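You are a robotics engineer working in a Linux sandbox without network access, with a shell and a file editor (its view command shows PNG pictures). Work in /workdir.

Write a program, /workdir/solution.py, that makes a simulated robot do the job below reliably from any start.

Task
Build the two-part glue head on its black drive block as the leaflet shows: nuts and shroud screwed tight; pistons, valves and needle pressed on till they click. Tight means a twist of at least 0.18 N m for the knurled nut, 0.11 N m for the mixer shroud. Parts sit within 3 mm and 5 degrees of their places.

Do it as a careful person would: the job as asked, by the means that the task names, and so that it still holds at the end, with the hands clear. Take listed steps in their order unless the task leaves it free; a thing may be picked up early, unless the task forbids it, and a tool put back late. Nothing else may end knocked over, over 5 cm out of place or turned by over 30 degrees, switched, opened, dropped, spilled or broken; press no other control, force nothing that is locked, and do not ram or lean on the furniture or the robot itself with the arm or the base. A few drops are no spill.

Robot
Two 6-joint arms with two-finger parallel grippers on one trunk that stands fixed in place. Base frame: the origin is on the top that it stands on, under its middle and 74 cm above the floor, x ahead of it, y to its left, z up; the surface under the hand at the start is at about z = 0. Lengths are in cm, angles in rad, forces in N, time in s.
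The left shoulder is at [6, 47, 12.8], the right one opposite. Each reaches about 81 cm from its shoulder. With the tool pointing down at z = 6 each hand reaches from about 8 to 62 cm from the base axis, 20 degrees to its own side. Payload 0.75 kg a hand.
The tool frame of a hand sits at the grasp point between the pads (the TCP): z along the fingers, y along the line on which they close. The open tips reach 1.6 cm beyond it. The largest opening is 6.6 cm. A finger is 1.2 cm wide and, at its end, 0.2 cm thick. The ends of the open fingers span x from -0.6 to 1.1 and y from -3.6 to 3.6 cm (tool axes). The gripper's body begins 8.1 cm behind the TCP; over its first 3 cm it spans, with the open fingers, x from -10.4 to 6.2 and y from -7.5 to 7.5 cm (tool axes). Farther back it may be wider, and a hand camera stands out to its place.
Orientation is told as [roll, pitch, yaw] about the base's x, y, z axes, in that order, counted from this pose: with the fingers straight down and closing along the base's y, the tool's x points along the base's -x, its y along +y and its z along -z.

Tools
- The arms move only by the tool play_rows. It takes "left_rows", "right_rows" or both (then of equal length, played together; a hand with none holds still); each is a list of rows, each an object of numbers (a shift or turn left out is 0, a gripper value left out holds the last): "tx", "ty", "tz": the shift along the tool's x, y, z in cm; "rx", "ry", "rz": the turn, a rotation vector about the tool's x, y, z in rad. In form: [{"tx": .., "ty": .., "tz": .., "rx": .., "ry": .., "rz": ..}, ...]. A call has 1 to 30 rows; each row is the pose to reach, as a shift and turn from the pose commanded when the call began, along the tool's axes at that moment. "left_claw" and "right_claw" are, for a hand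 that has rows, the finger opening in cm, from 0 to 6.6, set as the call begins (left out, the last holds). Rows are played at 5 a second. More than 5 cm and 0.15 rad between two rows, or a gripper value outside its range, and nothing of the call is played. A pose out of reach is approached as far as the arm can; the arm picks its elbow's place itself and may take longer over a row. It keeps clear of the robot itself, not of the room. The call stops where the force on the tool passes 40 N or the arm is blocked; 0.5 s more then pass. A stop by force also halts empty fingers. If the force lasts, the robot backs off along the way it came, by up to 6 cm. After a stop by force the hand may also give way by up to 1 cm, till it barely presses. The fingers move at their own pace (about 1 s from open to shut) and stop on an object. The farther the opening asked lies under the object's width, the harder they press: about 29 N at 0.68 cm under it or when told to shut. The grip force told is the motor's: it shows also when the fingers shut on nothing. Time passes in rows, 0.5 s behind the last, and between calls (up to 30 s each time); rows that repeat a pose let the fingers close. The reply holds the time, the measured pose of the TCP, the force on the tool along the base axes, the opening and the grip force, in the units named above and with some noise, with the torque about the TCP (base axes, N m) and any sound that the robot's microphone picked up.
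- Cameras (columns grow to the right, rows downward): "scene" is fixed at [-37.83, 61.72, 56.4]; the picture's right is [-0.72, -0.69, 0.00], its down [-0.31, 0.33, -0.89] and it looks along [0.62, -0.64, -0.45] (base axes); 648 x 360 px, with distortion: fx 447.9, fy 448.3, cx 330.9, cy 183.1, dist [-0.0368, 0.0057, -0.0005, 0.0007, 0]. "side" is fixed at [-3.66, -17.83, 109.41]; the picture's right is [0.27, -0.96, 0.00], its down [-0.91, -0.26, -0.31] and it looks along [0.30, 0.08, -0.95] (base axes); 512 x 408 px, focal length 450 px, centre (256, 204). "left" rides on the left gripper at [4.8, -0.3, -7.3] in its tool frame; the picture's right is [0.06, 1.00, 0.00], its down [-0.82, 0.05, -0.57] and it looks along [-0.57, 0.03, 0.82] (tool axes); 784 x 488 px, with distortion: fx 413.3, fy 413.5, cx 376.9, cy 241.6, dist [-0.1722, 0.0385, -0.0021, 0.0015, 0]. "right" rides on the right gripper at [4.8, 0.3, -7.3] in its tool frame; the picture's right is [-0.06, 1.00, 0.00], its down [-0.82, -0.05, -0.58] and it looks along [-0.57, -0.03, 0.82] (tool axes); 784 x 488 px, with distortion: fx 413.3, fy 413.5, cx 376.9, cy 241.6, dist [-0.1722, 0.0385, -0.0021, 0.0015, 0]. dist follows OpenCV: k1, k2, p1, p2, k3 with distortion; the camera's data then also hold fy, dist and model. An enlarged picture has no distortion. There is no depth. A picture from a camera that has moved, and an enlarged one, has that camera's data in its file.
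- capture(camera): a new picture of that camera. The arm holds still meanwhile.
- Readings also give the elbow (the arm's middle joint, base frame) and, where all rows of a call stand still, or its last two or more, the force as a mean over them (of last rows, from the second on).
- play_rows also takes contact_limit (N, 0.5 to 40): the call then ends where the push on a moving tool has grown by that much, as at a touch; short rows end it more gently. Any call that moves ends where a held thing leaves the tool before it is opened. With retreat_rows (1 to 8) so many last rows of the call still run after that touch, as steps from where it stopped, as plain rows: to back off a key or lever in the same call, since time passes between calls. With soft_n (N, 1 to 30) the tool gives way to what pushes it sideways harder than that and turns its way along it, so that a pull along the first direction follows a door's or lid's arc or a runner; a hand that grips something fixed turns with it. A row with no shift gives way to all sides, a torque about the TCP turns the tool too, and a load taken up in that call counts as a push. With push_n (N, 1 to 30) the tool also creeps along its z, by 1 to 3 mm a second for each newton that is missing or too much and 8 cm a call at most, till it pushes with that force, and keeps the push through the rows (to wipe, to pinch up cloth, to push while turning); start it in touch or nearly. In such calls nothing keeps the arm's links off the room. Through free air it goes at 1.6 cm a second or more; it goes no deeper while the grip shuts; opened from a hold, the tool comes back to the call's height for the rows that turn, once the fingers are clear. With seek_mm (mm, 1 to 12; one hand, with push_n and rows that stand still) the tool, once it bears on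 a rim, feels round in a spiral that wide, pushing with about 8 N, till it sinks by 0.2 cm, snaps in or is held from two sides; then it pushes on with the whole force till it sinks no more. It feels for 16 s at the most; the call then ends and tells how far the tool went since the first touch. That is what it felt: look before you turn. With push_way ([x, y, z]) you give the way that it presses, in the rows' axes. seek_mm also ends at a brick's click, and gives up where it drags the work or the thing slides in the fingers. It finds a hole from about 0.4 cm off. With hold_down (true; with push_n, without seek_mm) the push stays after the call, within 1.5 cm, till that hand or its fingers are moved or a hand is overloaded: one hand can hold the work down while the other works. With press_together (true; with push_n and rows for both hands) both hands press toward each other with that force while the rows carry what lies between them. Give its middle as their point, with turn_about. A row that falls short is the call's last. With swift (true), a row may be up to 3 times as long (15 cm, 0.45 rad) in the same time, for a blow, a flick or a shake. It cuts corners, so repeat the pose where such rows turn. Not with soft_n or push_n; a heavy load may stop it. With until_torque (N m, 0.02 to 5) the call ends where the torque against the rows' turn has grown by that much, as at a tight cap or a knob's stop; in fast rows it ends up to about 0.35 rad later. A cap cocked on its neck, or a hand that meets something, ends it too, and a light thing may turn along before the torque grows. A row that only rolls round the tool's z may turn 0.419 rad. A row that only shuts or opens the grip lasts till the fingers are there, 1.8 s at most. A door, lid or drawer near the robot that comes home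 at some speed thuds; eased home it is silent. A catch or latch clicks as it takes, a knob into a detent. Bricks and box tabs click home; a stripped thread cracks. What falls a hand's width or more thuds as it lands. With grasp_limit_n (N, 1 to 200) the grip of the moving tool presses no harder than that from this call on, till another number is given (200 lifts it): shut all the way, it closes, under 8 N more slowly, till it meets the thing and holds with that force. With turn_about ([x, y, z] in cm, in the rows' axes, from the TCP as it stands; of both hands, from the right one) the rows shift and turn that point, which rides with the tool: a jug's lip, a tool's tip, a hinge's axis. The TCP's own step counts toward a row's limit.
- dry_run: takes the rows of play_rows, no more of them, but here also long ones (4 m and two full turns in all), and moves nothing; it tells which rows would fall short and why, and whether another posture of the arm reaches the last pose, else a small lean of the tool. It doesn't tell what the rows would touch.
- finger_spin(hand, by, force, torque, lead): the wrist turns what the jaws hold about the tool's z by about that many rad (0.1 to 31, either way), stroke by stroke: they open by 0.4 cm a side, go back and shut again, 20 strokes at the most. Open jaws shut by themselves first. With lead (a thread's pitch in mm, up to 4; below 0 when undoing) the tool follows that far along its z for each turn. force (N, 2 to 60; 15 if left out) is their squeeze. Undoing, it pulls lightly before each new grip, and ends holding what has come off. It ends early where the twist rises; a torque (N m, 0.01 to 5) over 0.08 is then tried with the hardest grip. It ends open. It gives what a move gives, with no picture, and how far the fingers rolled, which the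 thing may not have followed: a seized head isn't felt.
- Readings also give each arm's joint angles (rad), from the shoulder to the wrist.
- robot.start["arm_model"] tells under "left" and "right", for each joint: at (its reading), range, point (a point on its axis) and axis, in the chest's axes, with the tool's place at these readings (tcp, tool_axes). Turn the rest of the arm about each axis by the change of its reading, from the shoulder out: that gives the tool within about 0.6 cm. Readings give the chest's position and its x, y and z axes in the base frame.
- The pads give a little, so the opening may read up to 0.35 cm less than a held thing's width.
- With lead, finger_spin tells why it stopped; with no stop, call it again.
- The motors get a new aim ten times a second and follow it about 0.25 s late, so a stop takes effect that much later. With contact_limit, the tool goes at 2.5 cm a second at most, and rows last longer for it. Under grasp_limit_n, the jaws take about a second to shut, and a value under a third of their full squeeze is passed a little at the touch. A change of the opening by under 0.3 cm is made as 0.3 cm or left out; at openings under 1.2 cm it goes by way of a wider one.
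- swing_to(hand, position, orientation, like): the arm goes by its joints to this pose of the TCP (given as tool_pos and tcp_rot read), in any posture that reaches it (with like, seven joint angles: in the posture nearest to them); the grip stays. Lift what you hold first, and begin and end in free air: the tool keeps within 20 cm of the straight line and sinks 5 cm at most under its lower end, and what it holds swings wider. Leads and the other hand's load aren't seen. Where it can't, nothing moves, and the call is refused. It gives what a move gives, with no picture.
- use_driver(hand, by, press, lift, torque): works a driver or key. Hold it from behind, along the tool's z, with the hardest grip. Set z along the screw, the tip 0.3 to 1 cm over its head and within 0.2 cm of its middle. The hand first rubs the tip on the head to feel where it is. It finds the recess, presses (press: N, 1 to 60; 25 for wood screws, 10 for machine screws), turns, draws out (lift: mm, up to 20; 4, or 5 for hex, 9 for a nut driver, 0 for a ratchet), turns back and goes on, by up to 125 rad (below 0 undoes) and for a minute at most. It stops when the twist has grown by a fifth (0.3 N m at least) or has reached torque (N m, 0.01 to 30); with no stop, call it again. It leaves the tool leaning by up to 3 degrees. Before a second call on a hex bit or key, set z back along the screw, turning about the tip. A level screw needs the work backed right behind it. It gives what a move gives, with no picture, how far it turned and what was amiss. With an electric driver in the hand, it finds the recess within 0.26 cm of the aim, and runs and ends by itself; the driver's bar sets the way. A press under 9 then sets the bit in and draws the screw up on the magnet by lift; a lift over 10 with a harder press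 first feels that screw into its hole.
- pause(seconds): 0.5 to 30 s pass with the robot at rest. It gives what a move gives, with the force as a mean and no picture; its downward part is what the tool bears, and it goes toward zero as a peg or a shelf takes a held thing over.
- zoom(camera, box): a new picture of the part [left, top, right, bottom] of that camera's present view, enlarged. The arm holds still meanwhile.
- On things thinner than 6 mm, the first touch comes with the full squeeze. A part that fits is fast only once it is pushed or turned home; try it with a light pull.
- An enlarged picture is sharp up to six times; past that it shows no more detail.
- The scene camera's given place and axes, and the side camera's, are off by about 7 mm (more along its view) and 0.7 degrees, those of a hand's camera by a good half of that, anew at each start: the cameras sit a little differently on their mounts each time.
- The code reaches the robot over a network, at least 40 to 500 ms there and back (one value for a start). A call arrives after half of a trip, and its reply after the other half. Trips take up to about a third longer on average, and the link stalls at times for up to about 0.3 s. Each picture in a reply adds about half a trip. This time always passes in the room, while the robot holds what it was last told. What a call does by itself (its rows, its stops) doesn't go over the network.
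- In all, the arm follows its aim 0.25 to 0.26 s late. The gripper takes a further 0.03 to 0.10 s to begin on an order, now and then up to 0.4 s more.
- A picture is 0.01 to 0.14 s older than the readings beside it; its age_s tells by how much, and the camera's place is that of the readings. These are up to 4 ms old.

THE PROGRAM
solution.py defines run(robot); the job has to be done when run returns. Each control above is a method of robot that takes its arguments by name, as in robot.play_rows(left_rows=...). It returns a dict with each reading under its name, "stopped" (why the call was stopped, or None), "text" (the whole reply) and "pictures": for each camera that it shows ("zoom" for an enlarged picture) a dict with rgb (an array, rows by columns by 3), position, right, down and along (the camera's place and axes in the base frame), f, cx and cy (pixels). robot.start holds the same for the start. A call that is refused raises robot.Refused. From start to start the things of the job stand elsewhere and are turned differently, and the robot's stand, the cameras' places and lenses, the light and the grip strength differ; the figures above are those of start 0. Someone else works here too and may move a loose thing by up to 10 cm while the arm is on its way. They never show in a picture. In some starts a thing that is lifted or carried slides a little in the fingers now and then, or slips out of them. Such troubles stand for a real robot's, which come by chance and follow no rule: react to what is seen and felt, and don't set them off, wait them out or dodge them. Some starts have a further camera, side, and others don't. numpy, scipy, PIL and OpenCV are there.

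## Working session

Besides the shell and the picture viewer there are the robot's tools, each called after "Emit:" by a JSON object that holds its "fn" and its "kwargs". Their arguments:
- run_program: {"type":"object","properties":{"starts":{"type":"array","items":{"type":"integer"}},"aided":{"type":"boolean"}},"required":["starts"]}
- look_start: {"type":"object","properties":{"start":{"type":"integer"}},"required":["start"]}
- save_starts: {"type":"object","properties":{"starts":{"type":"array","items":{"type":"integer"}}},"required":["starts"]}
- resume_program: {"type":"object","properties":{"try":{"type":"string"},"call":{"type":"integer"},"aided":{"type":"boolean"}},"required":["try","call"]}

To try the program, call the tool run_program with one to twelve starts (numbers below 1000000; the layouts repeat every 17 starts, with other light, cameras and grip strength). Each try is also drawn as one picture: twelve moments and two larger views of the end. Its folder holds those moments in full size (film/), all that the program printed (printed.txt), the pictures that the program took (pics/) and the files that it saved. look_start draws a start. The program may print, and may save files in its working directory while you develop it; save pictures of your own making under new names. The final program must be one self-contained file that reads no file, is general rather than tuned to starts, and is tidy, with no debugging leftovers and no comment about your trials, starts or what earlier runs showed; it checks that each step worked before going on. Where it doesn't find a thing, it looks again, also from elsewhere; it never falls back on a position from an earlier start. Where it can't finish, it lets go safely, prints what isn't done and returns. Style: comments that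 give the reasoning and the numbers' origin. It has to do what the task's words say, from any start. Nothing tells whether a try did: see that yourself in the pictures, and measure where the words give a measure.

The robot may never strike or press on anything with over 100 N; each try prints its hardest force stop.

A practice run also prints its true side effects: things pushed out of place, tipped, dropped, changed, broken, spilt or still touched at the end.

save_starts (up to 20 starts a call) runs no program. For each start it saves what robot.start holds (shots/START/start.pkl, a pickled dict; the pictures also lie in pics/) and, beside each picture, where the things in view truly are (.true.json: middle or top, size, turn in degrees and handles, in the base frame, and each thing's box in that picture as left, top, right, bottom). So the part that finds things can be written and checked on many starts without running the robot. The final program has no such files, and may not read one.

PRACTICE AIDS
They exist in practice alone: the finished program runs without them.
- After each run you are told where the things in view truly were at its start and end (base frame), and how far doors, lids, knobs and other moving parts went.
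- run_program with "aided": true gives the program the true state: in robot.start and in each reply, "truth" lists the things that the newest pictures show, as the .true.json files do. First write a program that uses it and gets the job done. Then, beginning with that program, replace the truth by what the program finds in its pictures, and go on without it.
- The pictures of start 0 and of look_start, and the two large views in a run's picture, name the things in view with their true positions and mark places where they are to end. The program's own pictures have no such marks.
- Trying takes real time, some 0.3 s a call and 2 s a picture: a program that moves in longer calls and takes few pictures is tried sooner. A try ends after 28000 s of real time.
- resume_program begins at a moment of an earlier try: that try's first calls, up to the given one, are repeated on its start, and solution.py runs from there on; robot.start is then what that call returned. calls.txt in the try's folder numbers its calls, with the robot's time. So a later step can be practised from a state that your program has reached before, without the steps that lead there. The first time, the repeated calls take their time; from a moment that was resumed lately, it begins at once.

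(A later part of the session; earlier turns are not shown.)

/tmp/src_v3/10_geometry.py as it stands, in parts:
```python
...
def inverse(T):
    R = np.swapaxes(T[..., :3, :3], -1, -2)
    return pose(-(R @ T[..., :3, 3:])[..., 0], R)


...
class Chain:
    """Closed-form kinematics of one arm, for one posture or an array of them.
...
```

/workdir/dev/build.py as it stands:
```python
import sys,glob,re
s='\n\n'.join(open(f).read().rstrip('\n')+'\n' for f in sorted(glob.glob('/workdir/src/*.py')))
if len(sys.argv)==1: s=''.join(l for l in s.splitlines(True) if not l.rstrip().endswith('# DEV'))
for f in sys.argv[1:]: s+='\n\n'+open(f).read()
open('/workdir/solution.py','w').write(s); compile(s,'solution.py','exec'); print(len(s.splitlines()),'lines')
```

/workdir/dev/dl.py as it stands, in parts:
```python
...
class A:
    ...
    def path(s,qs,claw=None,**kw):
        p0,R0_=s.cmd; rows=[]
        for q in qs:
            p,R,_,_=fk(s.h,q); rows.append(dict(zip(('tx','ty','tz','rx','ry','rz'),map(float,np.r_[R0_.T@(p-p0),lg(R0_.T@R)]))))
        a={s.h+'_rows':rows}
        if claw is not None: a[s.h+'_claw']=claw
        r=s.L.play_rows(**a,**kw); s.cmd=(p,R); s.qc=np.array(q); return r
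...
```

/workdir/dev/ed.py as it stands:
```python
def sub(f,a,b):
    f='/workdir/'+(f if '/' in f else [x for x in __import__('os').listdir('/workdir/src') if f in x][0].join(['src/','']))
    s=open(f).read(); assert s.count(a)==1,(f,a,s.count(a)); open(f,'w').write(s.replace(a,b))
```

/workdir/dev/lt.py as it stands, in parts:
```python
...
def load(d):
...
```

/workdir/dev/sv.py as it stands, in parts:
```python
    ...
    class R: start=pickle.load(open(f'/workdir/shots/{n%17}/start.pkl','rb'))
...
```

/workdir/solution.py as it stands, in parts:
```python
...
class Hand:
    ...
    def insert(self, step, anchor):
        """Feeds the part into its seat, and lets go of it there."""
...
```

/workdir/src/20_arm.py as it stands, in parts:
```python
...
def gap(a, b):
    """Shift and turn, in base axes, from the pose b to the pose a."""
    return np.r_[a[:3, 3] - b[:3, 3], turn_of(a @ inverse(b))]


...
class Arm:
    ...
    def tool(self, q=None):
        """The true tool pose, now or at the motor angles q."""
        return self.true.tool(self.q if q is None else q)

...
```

```bash
cd /workdir; export OMP_NUM_THREADS=1; cat > dev/settle.py <<'E'
from ev import *
from scipy.optimize import least_squares
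np.set_printoptions(precision=3,suppress=True,linewidth=200)
for d in sorted(glob.glob('/workdir/runs/051_*')):
    S=pickle.load(open(d+'/set.pkl','rb'))
    for side in('left','right'):
        ch=Chain(side); s=[x for x in S if x[0]==side]; M=s[0][5]
        T0,T1,T2=(ch.tool(np.array([x[i] for x in s])) for i in(1,2,4)); P=np.array([x[3] for x in s])@inverse(M)
        G=lambda A,B:np.array([gap(a,b) for a,b in zip(A,B)])*[1,1,1,1e3,1e3,1e3]
        rms=lambda g:np.sqrt((g**2).mean(0))
        print(d[-8:],side,len(s)); print('  move->pause',rms(G(T1,T0)),' pause->pause',rms(G(T2,T1)))
        for name,T in(('move',T0),('pause',T1),('after',T2)):
            D=G(P,T); R=T[:,:3,:3]
            f=lambda x:np.c_[D[:,:3]-x[:3]-R@x[3:6],(D[:,3:]-R@x[6:9])/50]
            x=least_squares(lambda x:np.r_[f(x).ravel(),.05*x[:6]],np.zeros(9)).x
            print('  pic vs',name,'resid',rms(f(x))*[1,1,1,50,50,50],'off',x)
E
cd dev; python3 settle.py; cd ..; for s in 137 107 60; do grep -v "^[0-9]* find\|cal q" runs/051_start$s/log.txt | cut -c1-200 | grep -n "anchor\|TROUBLE\|DONE\|entry\|mount\|in hand"; done
```

```text
start107 left 19
  move->pause [0.029 0.034 0.051 1.566 2.228 1.207]  pause->pause [0.009 0.013 0.018 0.4   0.383 0.198]
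  pic vs move resid [0.03  0.037 0.052 1.763 2.464 1.308] off [-0.109 -0.02   0.038 -0.095  0.037  0.034  1.638 -0.047 -0.307]
  pic vs pause resid [0.013 0.011 0.015 0.755 1.178 0.55 ] off [-0.111 -0.026  0.026 -0.093  0.035  0.018  1.764 -0.481 -0.235]
  pic vs after resid [0.013 0.014 0.022 0.939 1.188 0.607] off [-0.105 -0.028  0.015 -0.088  0.03   0.01   1.899 -0.391 -0.125]
start107 right 18
  move->pause [0.039 0.043 0.038 1.503 1.737 2.036]  pause->pause [0.01  0.014 0.014 0.388 0.741 0.346]
  pic vs move resid [0.039 0.044 0.036 1.887 2.376 2.253] off [-0.002  0.008  0.064 -0.014 -0.035  0.042 -0.324  0.604  0.767]
  pic vs pause resid [0.014 0.01  0.016 1.014 1.217 0.497] off [-0.006  0.008  0.018  0.005 -0.015  0.004 -0.555  0.513  1.021]
  pic vs after resid [0.016 0.012 0.019 0.945 1.209 0.588] off [-0.004  0.007 -0.002  0.013 -0.01  -0.01  -0.332  0.431  0.899]
start137 left 21
  move->pause [0.04  0.043 0.065 1.704 2.726 2.604]  pause->pause [0.013 0.014 0.019 0.491 0.438 0.322]
  pic vs move resid [0.034 0.044 0.059 1.497 2.687 2.567] off [-0.08  -0.009  0.052 -0.089  0.01   0.053  0.348  0.27  -0.593]
  pic vs pause resid [0.014 0.013 0.017 0.439 0.565 0.509] off [-0.093 -0.019  0.008 -0.082  0.016 -0.005  0.135 -0.553 -0.562]
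  pic vs after resid [0.017 0.014 0.027 0.539 0.619 0.473] off [-0.093 -0.021  0.007 -0.085  0.011 -0.006  0.281 -0.642 -0.549]
start137 right 17
  move->pause [0.049 0.057 0.042 1.509 2.739 1.796]  pause->pause [0.014 0.021 0.022 1.326 1.254 0.326]
  pic vs move resid [0.047 0.053 0.044 1.526 2.635 1.723] off [ 0.005 -0.04   0.109 -0.035  0.028  0.098 -1.04   0.575 -0.276]
  pic vs pause resid [0.015 0.014 0.016 0.714 0.823 0.588] off [ 0.015 -0.005  0.022  0.021  0.018  0.013 -0.501  0.743 -0.152]
  pic vs after resid [0.017 0.019 0.028 1.322 1.219 0.62 ] off [ 0.016 -0.001  0.008  0.02   0.016 -0.002 -0.362  0.386 -0.296]
_start60 left 19
  move->pause [0.027 0.041 0.049 2.018 2.13  0.883]  pause->pause [0.009 0.016 0.023 0.868 0.397 0.329]
  pic vs move resid [0.026 0.039 0.048 2.061 1.883 1.132] off [-0.097 -0.026  0.056 -0.102  0.062  0.063  0.033  0.731 -0.797]
  pic vs pause resid [0.015 0.013 0.01  0.401 0.428 0.594] off [-0.101 -0.033  0.017 -0.097  0.051  0.007  0.32   0.497 -0.446]
  pic vs after resid [0.018 0.022 0.023 0.773 0.429 0.616] off [-0.095 -0.034  0.026 -0.102  0.045  0.017  0.211  0.484 -0.373]
_start60 right 21
  move->pause [0.059 0.049 0.066 1.669 2.175 2.395]  pause->pause [0.011 0.014 0.019 0.477 0.582 0.329]
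  pic vs move resid [0.054 0.052 0.063 1.809 1.996 2.439] off [ 0.039 -0.01   0.093 -0.038  0.014  0.092 -0.143  0.24  -0.55 ]
  pic vs pause resid [0.013 0.014 0.014 0.634 0.488 0.398] off [ 0.012 -0.002  0.019 -0.009  0.009  0.024  0.102  0.691 -0.221]
  pic vs after resid [0.016 0.019 0.02  0.541 0.548 0.39 ] off [ 0.012  0.001  0.005 -0.005  0.007  0.017  0.267  0.779 -0.224]
4:128 left off [ 18.17  -4.97   1.7  -43.16 -48.81 -42.35] upper [ 6.    0.   29.96] 29.91582425273431 sh [-0.01 -0.15 -0.1   0.41  6.18 -0.32] mount [-0.65  0.02 -0.81  0.28  3.5   1.21]
5:128 right off [ -6.84   6.84   1.43   2.63 -16.98  12.28] upper [ 6.    0.   29.92] 29.92664099934974 sh [ 0.01  0.15  0.02 -0.65 -6.02 -0.12] mount [ 0.59  0.32 -0.71 -1.87 -5.51 -0.21]
9:150   in hand q 0.62 a 75 [0.14 0.01 0.02] [ 0.  -0.6 -0. ] err [-0.01  0.03 -0.14] tilt 1/0 
10:150   anchor q 0.49 a 181 [-0.06  0.02  0.03] [0.1 0.1 0. ]  
11:159     entry [-0.06 -0.05  1.13] [1.6 0.7] B -1 2.59 
12:160     entry [ 0.16 -0.06  1.08] [1.3 0.8] B 0 2.59 
17:166 DONE large piston 264.1
21:181   in hand q 0.69 a 71 [-0.   -0.02  0.02] [-0.  -0.7 -0. ] err [ 0.06  0.04 -0.11] tilt 1/0 
22:181   anchor q 0.55 a 213 [-0.03  0.02  0.01] [-0.1  0.1 -0.1]  
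23:187     entry [0.08 0.09 1.13] [-0.5  0.1] B -3 1.81 
24:188     entry [0.08 0.09 1.08] [-0.5  0.1] B -1 1.81 
29:194 DONE small piston 304.4
33:208   in hand q 0.61 a 90 [0.03 0.   0.01] [0.2 0.2 0. ] err [ 0.01 -0.02 -0.24] tilt 0/0 
34:208   anchor q 0.54 a 132 [-0.06  0.06 -0.02] [0.1 0.1 0.1]  
35:214     entry [-0.04 -0.04  3.05] [0.  0.1] B -1 3.49 
36:215     entry [0.02 0.   2.94] [0.2 0. ] B 0 3.49 
40:223 DONE resin barrel 344.1
4:123 left off [ 20.72   3.51 -12.87  -0.7  -21.71   0.22] upper [ 6.    0.   29.87] 29.893606248111638 sh [-0.02 -0.01 -0.18  0.42  2.47 -0.37] mount [-0.76 -0.04  0.16 -7.57 -0.36  0.17]
5:123 right off [-14.88  -5.86  -2.86  -9.58  54.68 -11.49] upper [ 6.    0.   29.91] 29.914836133774784 sh [ 0.02  0.01 -0.16 -1.07  6.35 -0.26] mount [ 0.35 -0.29 -0.24 -6.15  4.24  0.27]
9:138   in hand q 0.60 a 47 [0.02 0.03 0.06] [ 0.2 -0.2  0.1] err [-0.03 -0.02 -0.17] tilt 0/0 
10:138   anchor q 0.46 a 157 [-0.03 -0.01  0.03] [-0.   0.1  0.1]  
11:146     entry [ 0.02 -0.1   0.71] [1.1 0.4] B 0 2.62 
12:147     entry [ 0.01 -0.1   0.71] [1.1 0.5] B 2 2.62 
17:153 DONE large piston 236.9
21:170   in hand q 0.70 a 78 [ 0.03  0.02 -0.01] [ 0.  -0.5  0. ] err [-0.08  0.03 -0.17] tilt 1/0 
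22:170   anchor q 0.51 a 204 [0.12 0.02 0.05] [ 0.  -0.1 -0.1]  
23:174     entry [0.16 0.07 1.21] [-0.  0.] B -2 1.78 
24:175     entry [0.09 0.14 0.76] [-0.3 -0. ] B 1 1.78 
29:181 DONE small piston 274.1
33:195   in hand q 0.55 a 64 [-0.01  0.03  0.04] [0.6 0.2 0.2] err [-0.03  0.02 -0.18] tilt 1/0 
34:195   anchor q 0.55 a 208 [-0.01  0.04  0.04] [ 0.1  0.  -0. ]  
35:203     entry [-0.11 -0.04  3.23] [-0.6  0. ] B -7 3.46 
36:204     entry [0.02 0.02 2.82] [-0.7 -0.4] B -9 3.46 
40:212 DONE resin barrel 314.4
4:124 left off [-13.68  -2.81  -0.47  39.26   1.73 -29.12] upper [ 6.    0.   29.89] 29.897470489397207 sh [ 0.01 -0.02 -0.08 -0.79  1.21  0.24] mount [ 0.04 -0.32 -0.61 -3.33 -0.5   1.43]
5:124 right off [ -0.91  -1.79   2.33   7.26 -10.7    3.87] upper [ 6.    0.   29.93] 29.920586788202726 sh [-0.01  0.02 -0.09  1.51 -0.25 -0.02] mount [-0.43  0.03 -0.66  4.24 -1.55 -0.  ]
9:138   in hand q 0.68 a 77 [ 0.09  0.01 -0.01] [ 0.1 -0.5  0. ] err [-0.   -0.06 -0.16] tilt 1/0 
10:138   anchor q 0.57 a 191 [-0.05  0.04 -0.  ] [0.  0.1 0.1]  
11:145     entry [0.03 0.   1.19] [0.9 0.4] B -0 2.6 
12:146     entry [0.06 0.12 0.87] [1.5 0.4] B -0 2.6 
17:152 DONE large piston 235.4
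20:157 TROUBLE Lost('it is not where it was')
24:178   in hand q 0.75 a 46 [0.02 0.01 0.02] [0.  0.1 0. ] err [ 0.04 -0.02 -0.13] tilt 0/0 
25:178   anchor q 0.57 a 302 [0.03 0.   0.1 ] [-0. -0.  0.]  
26:185     entry [ 0.13 -0.08  1.  ] [-0.1 -0.2] B -0 1.8 
27:186     entry [-0.07 -0.03  0.95] [-0.1 -0.1] B 1 1.8 
32:192 DONE small piston 286.7
36:206   in hand q 0.58 a 64 [-0.05  0.   -0.05] [ 0.5 -0.3  0.2] err [ 0.03  0.03 -0.21] tilt 1/1 
37:206   anchor q 0.62 a 203 [-0.04  0.09 -0.01] [ 0.2  0.1 -0. ]  
38:213     entry [-0.09 -0.14  2.64] [0.3 0.4] B -2 3.4 
39:214     entry [ 0.06 -0.03  2.59] [0.5 0.2] B 0 3.4 
44:223 DONE resin barrel 327.3
```

```bash
cd /workdir; cat > /tmp/e.py <<'E'
import sys; sys.path.insert(0,'/workdir/dev')
from ed import sub
sub('60_cell','''        """The arm is read once it has settled: the place that comes with a picture is up to 5 mm off its readings."""
''','''        """A view from where the hand is.  The arm settles by up to a millimetre after a move, so it is read anew."""
''')
E
python3 /tmp/e.py; python3 dev/build.py; cp solution.py dev/final_v4.py; diff dev/final_v3.py dev/final_v4.py; awk 'length>120' solution.py; python3 -m pyflakes solution.py 2>&1 | head
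```

```text
2175 lines
179,181d178
<         # The camera in the tool's frame: as its pictures tell it, and as it truly sits.
<         self.told_mount = self.mount = pose([4.79, .28 * self.chain.mirror, -7.31], about(2, .06 * self.chain.mirror)
<                                             @ about(1, -.613) @ about(2, np.pi / 2))
185a183,186
>         # The camera in the tool's frame: as the robot tells it, and as it truly sits.
>         picture = robot.start['pictures'][side]
>         axes = Rotation.from_matrix(np.column_stack([picture[name] for name in ('right', 'down', 'along')]))
>         self.told_mount = self.mount = inverse(self.tool()) @ pose(picture['position'], axes.as_matrix())
956,958c957
<         self.arm, self.opening = arm, arm.opening
<         axes = Rotation.from_matrix(np.column_stack([picture[name] for name in ('right', 'down', 'along')]))
<         self.q = arm.chain.solve(pose(picture['position'], axes.as_matrix()) @ inverse(arm.told_mount))
---
>         self.arm, self.q, self.opening = arm, arm.q, arm.opening
1444a1444,1445
>         """A view from where the hand is.  The arm settles by up to a millimetre after a move, so it is read anew."""
>         arm.read(self.robot.pause(seconds=.5))
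1446d1446
<         arm.q = view.q
python3.13: No module named pyflakes
```

Emit:
{"fn": "run_program", "kwargs": {"starts": [149,150,151,152,153,154,155,156,157,158,159,160], "aided": false}}

```text
start 149: the program ran to its end; ended at 1220 s after 651 calls; force stops 0; side effects: none; picture: runs/052_start149/film.png
truly, at the start (base frame, cm): resin barrel middle [35.0, 8.5, 2.5], turned -143.0 degrees; hardener barrel middle [26.3, -18.5, 2.5], turned -72.0 degrees; manifold middle [29.3, 36.3, 3.0], turned 86.0 degrees; mixer tube middle [14.3, -16.2, 3.4], turned -161.0 degrees; large piston middle [44.7, 20.9, 0.9], turned -40.0 degrees; small piston middle [7.9, -28.5, 0.9], turned 98.0 degrees; knurled nut middle [8.3, 20.6, 1.1], turned 169.0 degrees; check valve middle [22.5, 8.2, 0.7], turned 43.0 degrees; knurled nut middle [34.8, -6.2, 1.1], turned 26.0 degrees; check valve middle [9.2, -14.9, 0.7], turned -68.0 degrees; mixer shroud middle [19.4, -36.3, 1.4], turned -85.0 degrees; dosing needle middle [39.4, -0.7, 0.6], turned 95.0 degrees; peg board middle [35.0, -24.5, 0.9], turned -90.0 degrees; leaflet middle [56.2, -8.7, 13.3], turned -96.0 degrees
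truly, at the end (base frame, cm): resin barrel middle [24.5, -0.9, 5.9], turned -161.0 degrees; hardener barrel middle [24.5, -5.1, 5.9], turned -64.0 degrees; manifold middle [24.5, -3.0, 10.9], turned -90.0 degrees; mixer tube middle [24.5, -3.0, 16.4], turned -156.0 degrees; large piston middle [24.5, -0.9, 5.5], turned -86.0 degrees; small piston middle [24.5, -5.1, 5.5], turned 132.0 degrees; knurled nut middle [24.5, 3.4, 11.5], turned 168.0 degrees; check valve middle [24.5, -0.1, 10.7], turned -51.0 degrees; knurled nut middle [24.5, -9.4, 11.5], turned 18.0 degrees; check valve middle [24.5, -5.9, 10.7], turned 102.0 degrees; mixer shroud middle [24.5, -3.0, 15.0], turned -28.0 degrees; dosing needle middle [24.5, -3.0, 20.3], turned -19.0 degrees; peg board middle [35.0, -24.5, 0.9], turned -90.0 degrees; push fitting middle [57.1, -45.3, 1.8], turned -94.0 degrees; push fitting middle [57.1, -50.3, 1.8], turned -89.0 degrees; push fitting middle [57.1, -55.4, 1.8], turned -92.0 degrees
Setback with the check valve: it is not where it was.
Setback with the mixer shroud: it is not where it was.
The glue head is built.

start 150: the program ran to its end; ended at 1144 s after 649 calls; force stops 0; side effects: none; picture: runs/052_start150/film.png
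truly, at the start (base frame, cm): resin barrel middle [1.4, 13.4, 2.5], turned 157.0 degrees; hardener barrel middle [0.6, -20.3, 2.5], turned 143.0 degrees; manifold middle [23.8, 0.1, 3.0], turned 133.0 degrees; mixer tube middle [28.9, -14.0, 3.4], turned -21.0 degrees; large piston middle [9.3, 27.9, 0.9], turned -46.0 degrees; small piston middle [5.2, 5.8, 0.9], turned -114.0 degrees; knurled nut middle [19.9, 18.4, 1.1], turned 147.0 degrees; check valve middle [2.8, -30.9, 0.7], turned 124.0 degrees; knurled nut middle [40.5, -37.4, 1.1], turned 87.0 degrees; check valve middle [32.3, -31.3, 0.7], turned -84.0 degrees; mixer shroud middle [20.8, -17.6, 1.4], turned -77.0 degrees; dosing needle middle [6.0, -7.0, 0.6], turned -30.0 degrees; leaflet middle [45.4, 2.6, 13.3], turned -98.0 degrees; peg board middle [25.0, -29.5, 0.9], turned -90.0 degrees; push fitting middle [47.1, -50.3, 1.8], turned -94.0 degrees; push fitting middle [50.8, -49.8, 1.8], turned -85.0 degrees
truly, at the end (base frame, cm): resin barrel middle [14.5, -5.9, 5.9], turned 146.0 degrees; hardener barrel middle [14.5, -10.1, 5.9], turned 72.0 degrees; manifold middle [14.5, -8.0, 10.9], turned -90.0 degrees; mixer tube middle [14.5, -8.0, 16.4], turned -52.0 degrees; large piston middle [14.5, -5.9, 5.5], turned 0.0 degrees; small piston middle [14.5, -10.1, 5.5], turned -125.0 degrees; knurled nut middle [14.5, -1.6, 11.5], turned -175.0 degrees; check valve middle [14.5, -5.1, 10.7], turned 107.0 degrees; knurled nut middle [14.5, -14.4, 11.5], turned -35.0 degrees; check valve middle [14.5, -11.0, 10.7], turned 53.0 degrees; mixer shroud middle [14.5, -8.0, 15.0], turned -8.0 degrees; dosing needle middle [14.5, -8.1, 20.3], turned 12.0 degrees; peg board middle [25.0, -29.5,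 0.9], turned -90.0 degrees; push fitting middle [47.1, -50.3, 1.8], turned -94.0 degrees; parts box middle [52.1, 44.8, 2.3], turned -90.0 degrees; push fitting middle [47.1, -55.3, 1.8], turned -89.0 degrees
The glue head is built.

start 151: the program ran to its end; ended at 1108 s after 634 calls; force stops 0; side effects: none; picture: runs/052_start151/film.png
truly, at the start (base frame, cm): resin barrel middle [31.5, 15.0, 2.5], turned -67.0 degrees; hardener barrel middle [35.9, -6.5, 2.5], turned 169.0 degrees; manifold middle [15.2, 6.6, 3.0], turned -97.0 degrees; mixer tube middle [41.6, -17.1, 3.4], turned 142.0 degrees; large piston middle [35.2, 20.4, 0.9], turned -178.0 degrees; small piston middle [37.8, 5.6, 0.9], turned -81.0 degrees; knurled nut middle [11.4, 27.7, 1.1], turned 133.0 degrees; check valve middle [18.2, -6.1, 0.7], turned 45.0 degrees; knurled nut middle [27.4, -17.5, 1.1], turned -42.0 degrees; check valve middle [36.9, -11.7, 0.7], turned -106.0 degrees; mixer shroud middle [26.5, -27.1, 1.4], turned 34.0 degrees; dosing needle middle [20.1, -16.3, 0.6], turned 137.0 degrees; leaflet middle [53.4, 7.7, 13.3], turned -85.0 degrees; peg board middle [35.0, -24.5, 0.9], turned -90.0 degrees; parts box middle [61.7, 38.3, 2.3], turned -87.0 degrees
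truly, at the end (base frame, cm): resin barrel middle [24.5, -0.9, 5.9], turned -84.0 degrees; hardener barrel middle [24.5, -5.1, 5.9], turned 170.0 degrees; manifold middle [24.5, -3.0, 10.9], turned -90.0 degrees; mixer tube middle [24.5, -3.0, 16.4], turned 166.0 degrees; large piston middle [24.5, -0.9, 5.5], turned 148.0 degrees; small piston middle [24.5, -5.1, 5.5], turned -104.0 degrees; knurled nut middle [24.5, 3.4, 11.5], turned 96.0 degrees; check valve middle [24.5, -0.1, 10.7], turned 107.0 degrees; knurled nut middle [24.5, -9.4, 11.5], turned -64.0 degrees; check valve middle [24.5, -5.9, 10.7], turned 93.0 degrees; mixer shroud middle [24.5, -3.0, 15.0], turned -64.0 degrees; dosing needle middle [24.5, -3.0, 20.3], turned -21.0 degrees; peg board middle [35.0, -24.5, 0.9], turned -90.0 degrees; push fitting middle [57.1, -45.3, 1.8], turned -94.0 degrees; push fitting middle [57.1, -50.3, 1.8], turned -89.0 degrees; push fitting middle [57.1, -55.4, 1.8], turned -92.0 degrees
The glue head is built.

start 152: the program ran to its end; ended at 1251 s after 610 calls; force stops 0; side effects: none; picture: runs/052_start152/film.png
truly, at the start (base frame, cm): resin barrel middle [39.1, -10.0, 2.5], turned 65.0 degrees; hardener barrel middle [16.3, -31.6, 2.5], turned 179.0 degrees; manifold middle [3.6, 24.2, 3.0], turned -79.0 degrees; mixer tube middle [15.0, -21.3, 3.4], turned -110.0 degrees; large piston middle [6.5, -8.2, 0.9], turned -104.0 degrees; small piston middle [21.5, -38.0, 0.9], turned -94.0 degrees; knurled nut middle [30.9, 27.7, 1.1], turned 118.0 degrees; check valve middle [34.2, -2.5, 0.7], turned 32.0 degrees; knurled nut middle [28.1, -38.7, 1.1], turned -95.0 degrees; check valve middle [32.8, -11.5, 0.7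], turned -156.0 degrees; mixer shroud middle [46.6, -26.5, 1.4], turned 8.0 degrees; dosing needle middle [36.7, -18.2, 0.8], turned -78.0 degrees; peg board middle [32.8, -22.9, 0.9], turned -90.0 degrees; leaflet middle [54.9, -1.1, 13.3], turned -85.0 degrees
truly, at the end (base frame, cm): resin barrel middle [24.5, -0.9, 5.9], turned 85.0 degrees; hardener barrel middle [24.5, -5.1, 5.9], turned -132.0 degrees; manifold middle [24.5, -3.0, 10.9], turned -90.0 degrees; mixer tube middle [24.5, -3.0, 16.4], turned -122.0 degrees; knurled nut middle [24.5, 3.4, 11.5], turned 66.0 degrees; check valve middle [24.5, -0.1, 10.7], turned 103.0 degrees; knurled nut middle [24.5, -9.4, 11.5], turned -83.0 degrees; check valve middle [24.5, -5.9, 10.7], turned 13.0 degrees; mixer shroud middle [24.5, -3.0, 15.0], turned -151.0 degrees; dosing needle middle [24.5, -3.0, 20.3], turned -67.0 degrees; peg board middle [32.8, -22.9, 0.9], turned -90.0 degrees; push fitting middle [57.1, -45.3, 1.8], turned -94.0 degrees; push fitting middle [57.1, -50.3, 1.8], turned -89.0 degrees; push fitting middle [57.1, -55.4, 1.8], turned -92.0 degrees; spare fitting bin middle [59.0, -50.0, 3.5], turned -88.0 degrees; push fitting middle [60.8, -44.8, 1.8], turned -85.0 degrees
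The glue head is built.

start 153: the program ran to its end; ended at 1166 s after 669 calls; force stops 0; side effects: none; picture: runs/052_start153/film.png
truly, at the start (base frame, cm): resin barrel middle [3.8, 22.8, 2.5], turned 87.0 degrees; hardener barrel middle [39.4, -3.7, 2.5], turned 37.0 degrees; manifold middle [31.8, 17.0, 3.0], turned -30.0 degrees; mixer tube middle [20.6, -0.2, 4.2], turned 5.0 degrees; large piston middle [32.2, -3.3, 0.9], turned -14.0 degrees; small piston middle [40.1, -13.2, 0.9], turned 108.0 degrees; knurled nut middle [32.6, 25.5, 1.1], turned 178.0 degrees; check valve middle [12.2, -10.3, 0.7], turned -27.0 degrees; knurled nut middle [36.8, -38.8, 1.1], turned 77.0 degrees; check valve middle [41.3, 3.7, 0.7], turned -66.0 degrees; mixer shroud middle [12.1, -18.7, 1.4], turned -157.0 degrees; dosing needle middle [32.4, -23.1, 1.4], turned 67.0 degrees; parts box middle [61.7, 38.3, 2.3], turned -87.0 degrees; leaflet middle [55.3, 2.9, 13.3], turned -90.0 degrees; parts box middle [62.1, 49.8, 2.3], turned -90.0 degrees; peg board middle [30.2, -23.2, 0.9], turned -69.0 degrees
truly, at the end (base frame, cm): resin barrel middle [24.5, -0.9, 5.9], turned 167.0 degrees; hardener barrel middle [24.5, -5.1, 5.9], turned 58.0 degrees; manifold middle [24.5, -3.0, 10.9], turned -90.0 degrees; mixer tube middle [24.5, -3.0, 16.4], turned 81.0 degrees; large piston middle [24.5, -0.9, 5.5], turned -6.0 degrees; small piston middle [24.5, -5.1, 5.5], turned 131.0 degrees; knurled nut middle [24.5, 3.4, 11.5], turned 134.0 degrees; check valve middle [24.5, -5.9, 10.7], turned 61.0 degrees; knurled nut middle [24.5, -9.4, 11.5], turned 116.0 degrees; check valve middle [24.5, -0.1, 10.7], turned -78.0 degrees; mixer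 shroud middle [24.5, -3.0, 15.0], turned -84.0 degrees; dosing needle middle [24.5, -3.0, 20.3], turned -40.0 degrees; peg board middle [29.7, -23.3, 0.9], turned -69.0 degrees; push fitting middle [57.1, -45.3, 1.8], turned -94.0 degrees; push fitting middle [57.1, -50.3, 1.8], turned -89.0 degrees; push fitting middle [57.1, -55.4, 1.8], turned -92.0 degrees
Setback with the manifold: it is not where it was.
Setback with the check valve: it is not where it was.
The glue head is built.

start 154: the program ran to its end; ended at 1060 s after 639 calls; force stops 0; side effects: none; picture: runs/052_start154/film.png
truly, at the start (base frame, cm): resin barrel middle [24.3, 27.1, 2.5], turned 97.0 degrees; hardener barrel middle [27.6, -9.9, 2.5], turned -47.0 degrees; manifold middle [36.1, 24.6, 3.0], turned -119.0 degrees; mixer tube middle [16.4, 0.7, 3.4], turned 49.0 degrees; large piston middle [37.3, 3.2, 0.9], turned 49.0 degrees; small piston middle [21.5, -24.3, 0.9], turned -148.0 degrees; knurled nut middle [13.5, 18.4, 1.1], turned 78.0 degrees; check valve middle [37.5, -28.0, 0.7], turned -54.0 degrees; knurled nut middle [13.3, -29.0, 1.1], turned -14.0 degrees; check valve middle [9.0, 2.0, 0.7], turned 77.0 degrees; mixer shroud middle [21.8, -13.3, 1.4], turned 55.0 degrees; dosing needle middle [39.3, 9.0, 0.6], turned -179.0 degrees; parts box middle [61.7, 48.4, 2.3], turned -87.0 degrees; push fitting middle [57.1, -45.4, 1.8], turned -92.0 degrees; push fitting middle [57.1, -40.3, 1.8], turned -89.0 degrees; parts box middle [62.1, 59.8, 2.3], turned -90.0 degrees
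truly, at the end (base frame, cm): resin barrel middle [24.5, 9.1, 5.9], turned 85.0 degrees; hardener barrel middle [24.5, 4.9, 5.9], turned 171.0 degrees; manifold middle [24.5, 7.0, 10.9], turned -90.0 degrees; mixer tube middle [24.5, 7.0, 16.4], turned 125.0 degrees; large piston middle [24.5, 9.1, 5.5], turned 49.0 degrees; small piston middle [24.5, 4.9, 5.5], turned -137.0 degrees; knurled nut middle [24.5, 13.4, 11.5], turned -6.0 degrees; check valve middle [24.5, 4.1, 10.7], turned -106.0 degrees; knurled nut middle [24.5, 0.6, 11.5], turned -134.0 degrees; check valve middle [24.5, 9.9, 10.7], turned -98.0 degrees; mixer shroud middle [24.5, 7.0, 15.0], turned -26.0 degrees; dosing needle middle [24.5, 7.0, 20.3], turned 16.0 degrees; push fitting middle [57.1, -40.3, 1.8], turned -89.0 degrees; push fitting middle [57.1, -45.4, 1.8], turned -92.0 degrees; push fitting middle [57.1, -35.3, 1.8], turned -94.0 degrees; peg board middle [35.0, -14.5, 0.9], turned -90.0 degrees
Setback with the knurled nut: it slipped out of the fingers.
The glue head is built.

start 155: the program ran to its end; ended at 1208 s after 596 calls; force stops 0; side effects: none; picture: runs/052_start155/film.png
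truly, at the start (base frame, cm): resin barrel middle [22.4, 39.5, 2.5], turned -178.0 degrees; hardener barrel middle [23.4, -16.4, 2.5], turned 121.0 degrees; manifold middle [29.1, 19.8, 3.0], turned -92.0 degrees; mixer tube middle [13.0, -18.7, 3.4], turned -12.0 degrees; large piston middle [12.3, 36.8, 0.9], turned -11.0 degrees; small piston middle [14.4, 23.5, 0.9], turned -82.0 degrees; knurled nut middle [0.4, 26.7, 1.1], turned 15.0 degrees; check valve middle [23.3, -24.5, 0.7], turned 109.0 degrees; knurled nut middle [6.0, -31.6, 1.1], turned 118.0 degrees; check valve middle [13.6, 8.4, 0.7], turned -157.0 degrees; mixer shroud middle [26.7, 0.4, 1.4], turned 71.0 degrees; dosing needle middle [33.0, -2.0, 0.6], turned -102.0 degrees; push fitting middle [52.1, -45.3, 1.8], turned -89.0 degrees; push fitting middle [52.1, -50.4, 1.8], turned -92.0 degrees; push fitting middle [52.1, -40.3, 1.8], turned -94.0 degrees; spare fitting bin middle [54.0, -45.0, 3.5], turned -88.0 degrees
truly, at the end (base frame, cm): resin barrel middle [19.5, 4.1, 5.9], turned 93.0 degrees; hardener barrel middle [19.5, -0.1, 5.9], turned -7.0 degrees; manifold middle [19.5, 2.0, 10.9], turned -90.0 degrees; mixer tube middle [19.5, 2.1, 16.4], turned -75.0 degrees; large piston middle [19.5, 4.1, 5.5], turned 35.0 degrees; small piston middle [19.5, -0.1, 5.5], turned -71.0 degrees; knurled nut middle [19.5, 8.4, 11.5], turned -48.0 degrees; check valve middle [19.5, -0.9, 10.7], turned 55.0 degrees; knurled nut middle [19.5, -4.4, 11.5], turned 106.0 degrees; check valve middle [19.5, 4.9, 10.7], turned -108.0 degrees; mixer shroud middle [19.5, 2.0, 15.0], turned 107.0 degrees; dosing needle middle [19.5, 2.1, 20.3], turned 19.0 degrees; push fitting middle [52.1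, -45.3, 1.8], turned -89.0 degrees; push fitting middle [52.1, -40.3, 1.8], turned -94.0 degrees; push fitting middle [52.1, -50.4, 1.8], turned -92.0 degrees; spare fitting bin middle [54.0, -45.0, 3.5], turned -88.0 degrees
The glue head is built.

start 156: the program ran to its end; ended at 1184 s after 601 calls; force stops 0; side effects: none; picture: runs/052_start156/film.png
truly, at the start (base frame, cm): resin barrel middle [34.5, 8.3, 2.5], turned -90.0 degrees; hardener barrel middle [9.1, -6.3, 2.5], turned -2.0 degrees; manifold middle [26.3, 30.4, 3.0], turned -21.0 degrees; mixer tube middle [20.8, -3.0, 4.2], turned 64.0 degrees; large piston middle [37.2, -5.6, 0.9], turned -147.0 degrees; small piston middle [22.2, -23.8, 0.9], turned 168.0 degrees; knurled nut middle [11.1, 13.7, 1.1], turned -24.0 degrees; check valve middle [42.3, -22.6, 0.7], turned 30.0 degrees; knurled nut middle [32.2, -42.9, 1.1], turned 84.0 degrees; check valve middle [30.8, -12.9, 0.7], turned 94.0 degrees; mixer shroud middle [33.6, -36.8, 1.4], turned 176.0 degrees; dosing needle middle [41.7, -4.1, 0.6], turned 78.0 degrees; peg board middle [35.0, -24.5, 0.9], turned -90.0 degrees; leaflet middle [56.1, 6.8, 13.3], turned -85.0 degrees
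truly, at the end (base frame, cm): resin barrel middle [24.5, -0.9, 5.9], turned -135.0 degrees; hardener barrel middle [24.5, -5.1, 5.9], turned 120.0 degrees; manifold middle [24.5, -3.0, 10.9], turned -90.0 degrees; mixer tube middle [24.5, -3.0, 16.4], turned 137.0 degrees; large piston middle [24.5, -0.9, 5.5], turned -129.0 degrees; small piston middle [24.5, -5.1, 5.5], turned -180.0 degrees; knurled nut middle [24.5, 3.4, 11.5], turned -35.0 degrees; check valve middle [24.5, -5.9, 10.7], turned 26.0 degrees; knurled nut middle [24.5, -9.4, 11.5], turned 122.0 degrees; check valve middle [24.5, -0.1, 10.7], turned 58.0 degrees; mixer shroud middle [24.5, -3.0, 15.0], turned -20.0 degrees; dosing needle middle [24.5, -3.0, 20.3], turned -25.0 degrees; peg board middle [35.0, -24.5, 0.9], turned -90.0 degrees; push fitting middle [57.1, -45.3, 1.8], turned -94.0 degrees; push fitting middle [57.1, -50.3, 1.8], turned -89.0 degrees; push fitting middle [57.1, -55.4, 1.8], turned -92.0 degrees
Setback with the resin barrel: it is not where it was.
The glue head is built.

start 157: the program ran to its end; ended at 1091 s after 680 calls; force stops 0; side effects: none; picture: runs/052_start157/film.png
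truly, at the start (base frame, cm): resin barrel middle [14.7, 23.2, 2.5], turned -98.0 degrees; hardener barrel middle [35.7, -9.9, 2.5], turned -3.0 degrees; manifold middle [36.4, 20.8, 3.0], turned 93.0 degrees; mixer tube middle [13.2, -3.6, 3.4], turned -24.0 degrees; large piston middle [15.8, -10.7, 0.9], turned -21.0 degrees; small piston middle [36.9, 4.9, 0.9], turned -120.0 degrees; knurled nut middle [23.9, 21.2, 1.1], turned 89.0 degrees; check valve middle [32.2, -4.3, 0.7], turned 101.0 degrees; knurled nut middle [5.3, -13.4, 1.1], turned 160.0 degrees; check valve middle [44.8, -30.6, 0.7], turned 162.0 degrees; mixer shroud middle [27.5, -37.4, 1.4], turned 2.0 degrees; dosing needle middle [39.5, -31.5, 0.6], turned -131.0 degrees; leaflet middle [53.7, -2.7, 13.3], turned -85.0 degrees; peg board middle [35.0, -24.5, 0.9], turned -90.0 degrees; parts box middle [61.7, 38.3, 2.3], turned -87.0 degrees
truly, at the end (base frame, cm): resin barrel middle [24.5, -0.9, 5.9], turned -97.0 degrees; hardener barrel middle [24.5, -5.1, 5.9], turned 9.0 degrees; manifold middle [24.5, -3.0, 10.9], turned -90.0 degrees; mixer tube middle [24.5, -3.0, 16.4], turned -101.0 degrees; large piston middle [24.5, -0.9, 5.5], turned 99.0 degrees; small piston middle [24.5, -5.1, 5.5], turned -144.0 degrees; knurled nut middle [24.5, 3.4, 11.5], turned 57.0 degrees; check valve middle [24.5, -0.1, 10.7], turned 93.0 degrees; knurled nut middle [24.5, -9.4, 11.5], turned -172.0 degrees; check valve middle [24.5, -5.9, 10.7], turned 87.0 degrees; mixer shroud middle [24.5, -3.0, 15.0], turned -13.0 degrees; dosing needle middle [24.5, -3.0, 20.3], turned 168.0 degrees; peg board middle [35.0, -24.5, 0.9], turned -90.0 degrees; push fitting middle [57.1, -45.3, 1.8],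 turned -94.0 degrees; push fitting middle [57.1, -50.3, 1.8], turned -89.0 degrees; push fitting middle [57.1, -55.4, 1.8], turned -92.0 degrees
Setback with the knurled nut: the fingers slid off it.
Setback with the dosing needle: it is not where it was.
Setback with the dosing needle: it did not go in.
Setback with the dosing needle: it did not go in.
Setback with the dosing needle: it did not go in.
The glue head is built.

start 158: the program ran to its end; ended at 1025 s after 591 calls; force stops 0; side effects: none; picture: runs/052_start158/film.png
truly, at the start (base frame, cm): resin barrel middle [5.9, 21.3, 2.5], turned 38.0 degrees; hardener barrel middle [12.2, -18.4, 2.5], turned 14.0 degrees; manifold middle [26.8, 34.4, 3.0], turned -75.0 degrees; mixer tube middle [34.5, 27.4, 3.4], turned 147.0 degrees; large piston middle [15.5, 8.2, 0.9], turned -49.0 degrees; small piston middle [33.5, -7.2, 0.9], turned -23.0 degrees; knurled nut middle [32.7, 21.8, 1.1], turned 138.0 degrees; check valve middle [13.5, 1.0, 0.7], turned -47.0 degrees; knurled nut middle [33.2, -19.4, 1.1], turned -28.0 degrees; check valve middle [18.2, -5.7, 0.7], turned 118.0 degrees; mixer shroud middle [30.9, -28.2, 1.4], turned 23.0 degrees; dosing needle middle [35.1, 10.5, 0.6], turned 42.0 degrees; push fitting middle [57.1, -45.4, 1.8], turned -92.0 degrees; push fitting middle [57.1, -40.3, 1.8], turned -89.0 degrees; push fitting middle [57.1, -35.3, 1.8], turned -94.0 degrees; spare fitting bin middle [59.0, -40.0, 3.5], turned -88.0 degrees
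truly, at the end (base frame, cm): resin barrel middle [24.6, 9.1, 5.9], turned -9.0 degrees; hardener barrel middle [24.5, 4.9, 5.9], turned -72.0 degrees; manifold middle [24.5, 7.0, 10.9], turned -90.0 degrees; mixer tube middle [24.5, 7.0, 16.4], turned 125.0 degrees; large piston middle [24.5, 9.1, 5.5], turned -97.0 degrees; small piston middle [24.5, 4.9, 5.5], turned -12.0 degrees; knurled nut middle [24.5, 13.4, 11.5], turned 92.0 degrees; check valve middle [24.5, 9.9, 10.7], turned -62.0 degrees; knurled nut middle [24.5, 0.6, 11.5], turned -85.0 degrees; check valve middle [24.5, 4.1, 10.7], turned 88.0 degrees; mixer shroud middle [24.5, 7.0, 15.0], turned -27.0 degrees; dosing needle middle [24.5, 7.0, 20.3], turned 37.0 degrees; push fitting middle [57.1, -40.3, 1.8], turned -89.0 degrees; peg board middle [26.2, -17.1, 0.9], turned -92.0 degrees; push fitting middle [57.1, -45.4, 1.8], turned -92.0 degrees; push fitting middle [57.1, -35.3, 1.8], turned -94.0 degrees
The glue head is built.

start 159: the program ran to its end; ended at 1293 s after 654 calls; force stops 0; side effects: none; picture: runs/052_start159/film.png
truly, at the start (base frame, cm): resin barrel middle [15.7, 25.0, 2.5], turned -27.0 degrees; hardener barrel middle [37.7, -26.2, 2.5], turned 15.0 degrees; manifold middle [32.0, 20.5, 3.0], turned -111.0 degrees; mixer tube middle [32.2, 1.2, 3.4], turned -9.0 degrees; large piston middle [11.5, 17.3, 0.9], turned -115.0 degrees; small piston middle [8.8, -2.2, 0.9], turned 152.0 degrees; knurled nut middle [15.0, 7.9, 1.1], turned 82.0 degrees; check valve middle [27.9, -12.3, 0.7], turned -141.0 degrees; knurled nut middle [26.7, -44.5, 1.1], turned 102.0 degrees; check valve middle [35.9, -7.6, 0.7], turned -40.0 degrees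; mixer shroud middle [33.8, -17.3, 1.4], turned 93.0 degrees; dosing needle middle [27.4, 3.8, 0.6], turned -154.0 degrees; leaflet middle [53.0, -5.0, 13.3], turned -90.0 degrees; peg board middle [30.0, -29.5, 0.9], turned -90.0 degrees; parts box middle [56.7, 33.3, 2.3], turned -87.0 degrees
truly, at the end (base frame, cm): resin barrel middle [19.5, -5.9, 5.9], turned 120.0 degrees; hardener barrel middle [19.5, -10.1, 5.9], turned 82.0 degrees; manifold middle [19.5, -8.0, 10.9], turned -90.0 degrees; mixer tube middle [19.5, -8.0, 16.4], turned 0.0 degrees; large piston middle [19.5, -5.9, 5.5], turned 6.0 degrees; small piston middle [19.5, -10.1, 5.5], turned -164.0 degrees; knurled nut middle [19.5, -1.6, 11.5], turned 14.0 degrees; check valve middle [19.5, -10.9, 10.7], turned -173.0 degrees; knurled nut middle [19.5, -14.4, 11.5], turned 146.0 degrees; check valve middle [19.5, -5.1, 10.7], turned -30.0 degrees; mixer shroud middle [19.5, -8.0, 15.0], turned -55.0 degrees; dosing needle middle [19.5, -8.0, 20.3], turned 14.0 degrees; peg board middle [30.0, -29.5, 0.9], turned -90.0 degrees; push fitting middle [52.1, -50.3, 1.8], turned -94.0 degrees; push fitting middle [52.1, -55.3, 1.8], turned -89.0 degrees; push fitting middle [55.8, -49.8, 1.8], turned -85.0 degrees
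Setback with the hardener barrel: it slipped out of the fingers.
Setback with the check valve: it is not where it was.
Setback with the check valve: it slipped out of the fingers.
The glue head is built.

start 160: the program ran to its end; ended at 964 s after 569 calls; force stops 0; side effects: none; picture: runs/052_start160/film.png
truly, at the start (base frame, cm): resin barrel middle [27.4, 24.4, 2.5], turned -67.0 degrees; hardener barrel middle [42.4, -27.3, 2.5], turned 55.0 degrees; manifold middle [25.8, 12.2, 3.0], turned 104.0 degrees; mixer tube middle [22.7, -11.6, 3.4], turned -126.0 degrees; large piston middle [21.3, 35.4, 0.9], turned -171.0 degrees; small piston middle [10.9, 11.8, 0.9], turned -35.0 degrees; knurled nut middle [6.1, 26.6, 1.1], turned 77.0 degrees; check valve middle [28.2, 0.5, 0.7], turned 102.0 degrees; knurled nut middle [35.9, -24.9, 1.1], turned -14.0 degrees; check valve middle [22.6, -38.5, 0.7], turned 124.0 degrees; mixer shroud middle [23.1, -28.1, 1.4], turned 170.0 degrees; dosing needle middle [7.2, -31.1, 0.6], turned 61.0 degrees; peg board middle [30.0, -19.5, 0.9], turned -90.0 degrees; leaflet middle [50.4, 1.3, 13.3], turned -96.0 degrees; push fitting middle [52.1, -40.3, 1.8], turned -94.0 degrees; push fitting middle [55.8, -39.8, 1.8], turned -85.0 degrees
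truly, at the end (base frame, cm): resin barrel middle [19.5, 4.1, 5.9], turned -62.0 degrees; hardener barrel middle [19.5, -0.1, 5.9], turned 157.0 degrees; manifold middle [19.5, 2.0, 10.9], turned -90.0 degrees; mixer tube middle [19.5, 2.0, 16.4], turned -137.0 degrees; large piston middle [19.5, 4.1, 5.5], turned 155.0 degrees; small piston middle [19.5, -0.1, 5.5], turned -24.0 degrees; knurled nut middle [19.5, 8.4, 11.5], turned -10.0 degrees; check valve middle [19.5, 4.9, 10.7], turned -107.0 degrees; knurled nut middle [19.5, -4.4, 11.5], turned -12.0 degrees; check valve middle [19.5, -0.9, 10.7], turned 22.0 degrees; mixer shroud middle [19.5, 2.0, 15.0], turned -14.0 degrees; dosing needle middle [19.5, 1.9, 20.3], turned -32.0 degrees; push fitting middle [52.1, -40.3, 1.8], turned -94.0 degrees; push fitting middle [52.1, -45.3, 1.8], turned -89.0 degrees; peg board middle [30.0, -19.5, 0.9], turned -90.0 degrees; push fitting middle [52.1, -50.4, 1.8], turned -92.0 degrees
The glue head is built.
```

```bash
cd /workdir; ls runs/052_start157 runs/052_start157/film; cat src/75_screwing.py
```

```text
runs/052_start157:
calls.txt
film
film.png
pics
printed.txt
solution.py

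runs/052_start157/film:
00_0s.png
01_37s.png
02_65s.png
03_122s.png
04_210s.png
05_261s.png
06_368s.png
07_461s.png
08_636s.png
09_867s.png
10_969s.png
11_1091s.png
# ---------------------------------------------------------------- pressing and screwing what sits on its seat

STROKE = 5.5                      # rad: nearly the whole range of the last joint
TIPS = np.array([.25, 0, 1.6])    # the middle of the shut fingers' ends


def upright_hand(cell, part, height, point, opening, rolls):
    """The arm and tool pose that bring a point of the tool to a height on a part, as upright as reach allows.

    The hand has room there at each of these angles of the last joint, and stands at the first.
    """
    choices, spot, room = [], carry(part.pose, Z * height), cell.room(part)
    for arm, lean in itertools.product(cell.arms, (0, .05, .1, .15, .2, .26, .33)):
        tools = pose(spot, about(2, np.arange(0, 6.28, .4)) @ about(1, lean) @ TOOL_DOWN) @ pose(-Z * point[2])
        q = arm.solve(np.array([shifted(tools, Z * up) for up in (0, 4)]))
        q[..., 5] = 0
        for spare, posture in zip(joint_room(q).min(0), q[0]):
            if spare > 0:
                awkward = max(1 - spare / .08, 0) + 2 * max(1.1 - posture[2], 0)
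                choices.append((20 * lean + awkward + part.troubles * .5 * CHANCE.random(), arm, posture))
    for _, arm, posture in sorted(choices, key=lambda choice: choice[0]):
        sweep = posture + np.outer(np.multiply(rolls, arm.chain.mirror), np.eye(6)[5])
        if room.clearance(arm, sweep, opening).min() > 0:
            return arm, arm.tool(sweep[0]) @ pose(-point * [1, 1, 0])
    raise Trouble('no hand gets at it from above')


def on_seat(cell, part, views, doubt=.3):
    """Fits a part on its seat, where it can't be far off sideways but may stand too high.  None if it isn't there."""
    others = cell.known(part)
    fit = Fit(part, views, pose(part.pose[:3, 3]), [.08, .08, doubt, .03, .03, 1e-3], others, starts=48)
    # On a bare seat up to a third of its edges seem to be there, and up to 0.7 of its colour.
    fit.colour = own_colour(Thing(part.kind, fit.pose), views, others)
    log('seated', part, fit, views[-1])  # DEV
    return fit if fit.quality > .5 and fit.colour > .33 or fit.quality + fit.colour > 1.08 else None


def cocked(cell, part, mouth, views):
    """Fits a part as if it had tipped over with its foot still in the mouth of its seat."""
    tips = [tilt * about(2, heading)[:, 0] for tilt in (.4, .75, 1.1) for heading in np.arange(8) * np.pi / 4]
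    fits = [Fit(Thing(part.kind, mouth @ pose(.2 * Z, turn(tip)) @ pose(-.5 * Z)), views, mouth,
                [.2, .2, .2, .15, .15, 1e-3], cell.known(part)) for tip in tips]
    return max(fits, key=lambda fit: fit.quality)


def hover_over(cell, arm, tool, rise, opening, part):
    """Takes a hand to above a tool pose at a seated part.  Gives that pose as the picture from there corrects it."""
    cell.park(cell.other(arm))
    cell.travel(arm, arm.solve(shifted(tool, Z * rise)), opening)
    fit = on_seat(cell, part, [cell.picture(arm)])
    if not fit:
        raise Lost('it is not on its seat')
    top = Z * part.kind.height
    return shifted(tool, carry(fit.pose, top) - carry(part.pose, top))


def push_home(cell, part):
    """Presses a part down with the shut fingertips till it clicks: they can't slide off it as a grip would."""
    arm, tool = upright_hand(cell, part, part.kind.height, TIPS, 0., [0.])
    tool = hover_over(cell, arm, tool, 3., 3., part)
    arm.grip(0, 4)
    arm.clicked = False
    arm.creep(shifted(tool, -.2 * Z), .06, TIPS)
    for force in range(7, 29, 3):
        if arm.clicked or arm.bearing() > 27 or np.hypot(*arm.miss(tool, TIPS)[:2]) > .45:
            break
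        arm.press(force, tool, TIPS)
        log('push %d' % force, part, arm, tool, TIPS)  # DEV
    arm.relax()
    arm.slide(shifted(arm.tool(), 3 * Z), 2)
    part.home = arm.clicked
    if not part.home:
        raise Trouble('it did not click')


class Screwing:
    """Runs a part down its thread with a light grip, stroke by stroke, and tightens it with a firm one."""

    def __init__(self, cell, part, step):
        self.part, self.step = part, step
        self.opening, self.rise = part.kind.width + 1, part.kind.height - step.turn_at + 2.5
        self.arm, tool = upright_hand(cell, part, step.turn_at, Z, self.opening, np.linspace(-.5, .5, 14) * STROKE)
        tool = hover_over(cell, self.arm, tool, self.rise, self.opening, part)
        self.grasp = inverse(part.pose) @ tool @ pose(rotation=about(2, STROKE / 2))   # with the last joint at 0

    def run_down(self):
        """The share of its thread that the part has run down."""
        return np.clip(self.part.turned / (2 * np.pi * self.step.turns), 0, 1)

    def take_anew(self, roll):
        """Opens, winds the wrist to an angle and finds the part's middle again, from which the soft arm drifts."""
        arm = self.arm
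        arm.roll(roll - arm.chain.mirror * arm.q[5], self.opening, 3)
        goal = self.part.pose @ self.grasp @ pose(rotation=about(2, roll))
        miss = arm.miss(goal, Z)
        if (np.hypot(*miss[:2]) > .15 or abs(miss[2]) > .25) and not arm.arrive(goal, Z):
            raise Trouble('the fingers did not get round it')

    def stroke(self, way, **options):
        """Turns the part by a whole stroke, down (1) or up (-1).  Tells whether something stopped it."""
        arm, part = self.arm, self.part
        self.take_anew(-way * STROKE / 2)
        angle, down = arm.q[5], self.run_down()
        through = arm.roll(way * STROKE, 0, 5, **options)
        part.turned += way * abs(arm.q[5] - angle)
        part.pose = shifted(part.pose, Z * self.step.rest * (down - self.run_down()))
        log('stroke', part, arm, part.pose @ self.grasp, part.turned)  # DEV
        if abs(arm.opening - part.kind.width) > .4:
            raise Trouble('the fingers slid off it')
        return not through

    def tighten(self):
        """Small turns, each of which adds some 0.04 N m, till the mean of the last readings is surely enough.

        Readings hold 0.04 N m of the joint's own friction and scatter by 0.036.  The pads slip on the part,
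        at about 0.35, before its thread would strip.
        """
        arm, enough = self.arm, self.step.torque + .04
        arm.relax()
        self.take_anew(-1.5)
        arm.grip(0, 5, grasp_limit_n=200)
        twists = [0.]
        while len(twists) < 20:
            arm.roll(.06 if twists[-1] < enough + .07 else .01)
            twists.append(-arm.torque @ arm.tool()[:3, 2])
            log('twist', self.part, arm, self.part.pose @ self.grasp, self.part.turned)  # DEV
            if any(np.mean(twists[-count:]) > enough + 3.3 * .036 / count ** .5 for count in range(2, len(twists))):
                return True
        return False

    def run(self):
        arm, part = self.arm, self.part
        try:
            for _ in range(int(self.step.turns * 2 * np.pi / STROKE) + 6):
                if self.stroke(1, until_torque=.07, grasp_limit_n=14) and self.tighten():
                    part.home = self.run_down() > .7
                    if part.home:
                        return
                    while part.turned > 0:   # tight so soon, it has caught askew
                        self.stroke(-1, grasp_limit_n=200)
                    part.turned = 0.
                    raise Trouble('its thread jammed')
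            raise Trouble('it did not get tight')
        finally:
            arm.relax()
            arm.grip(self.opening, 3)
            arm.slide(shifted(arm.tool(), Z * self.rise), 2)
```

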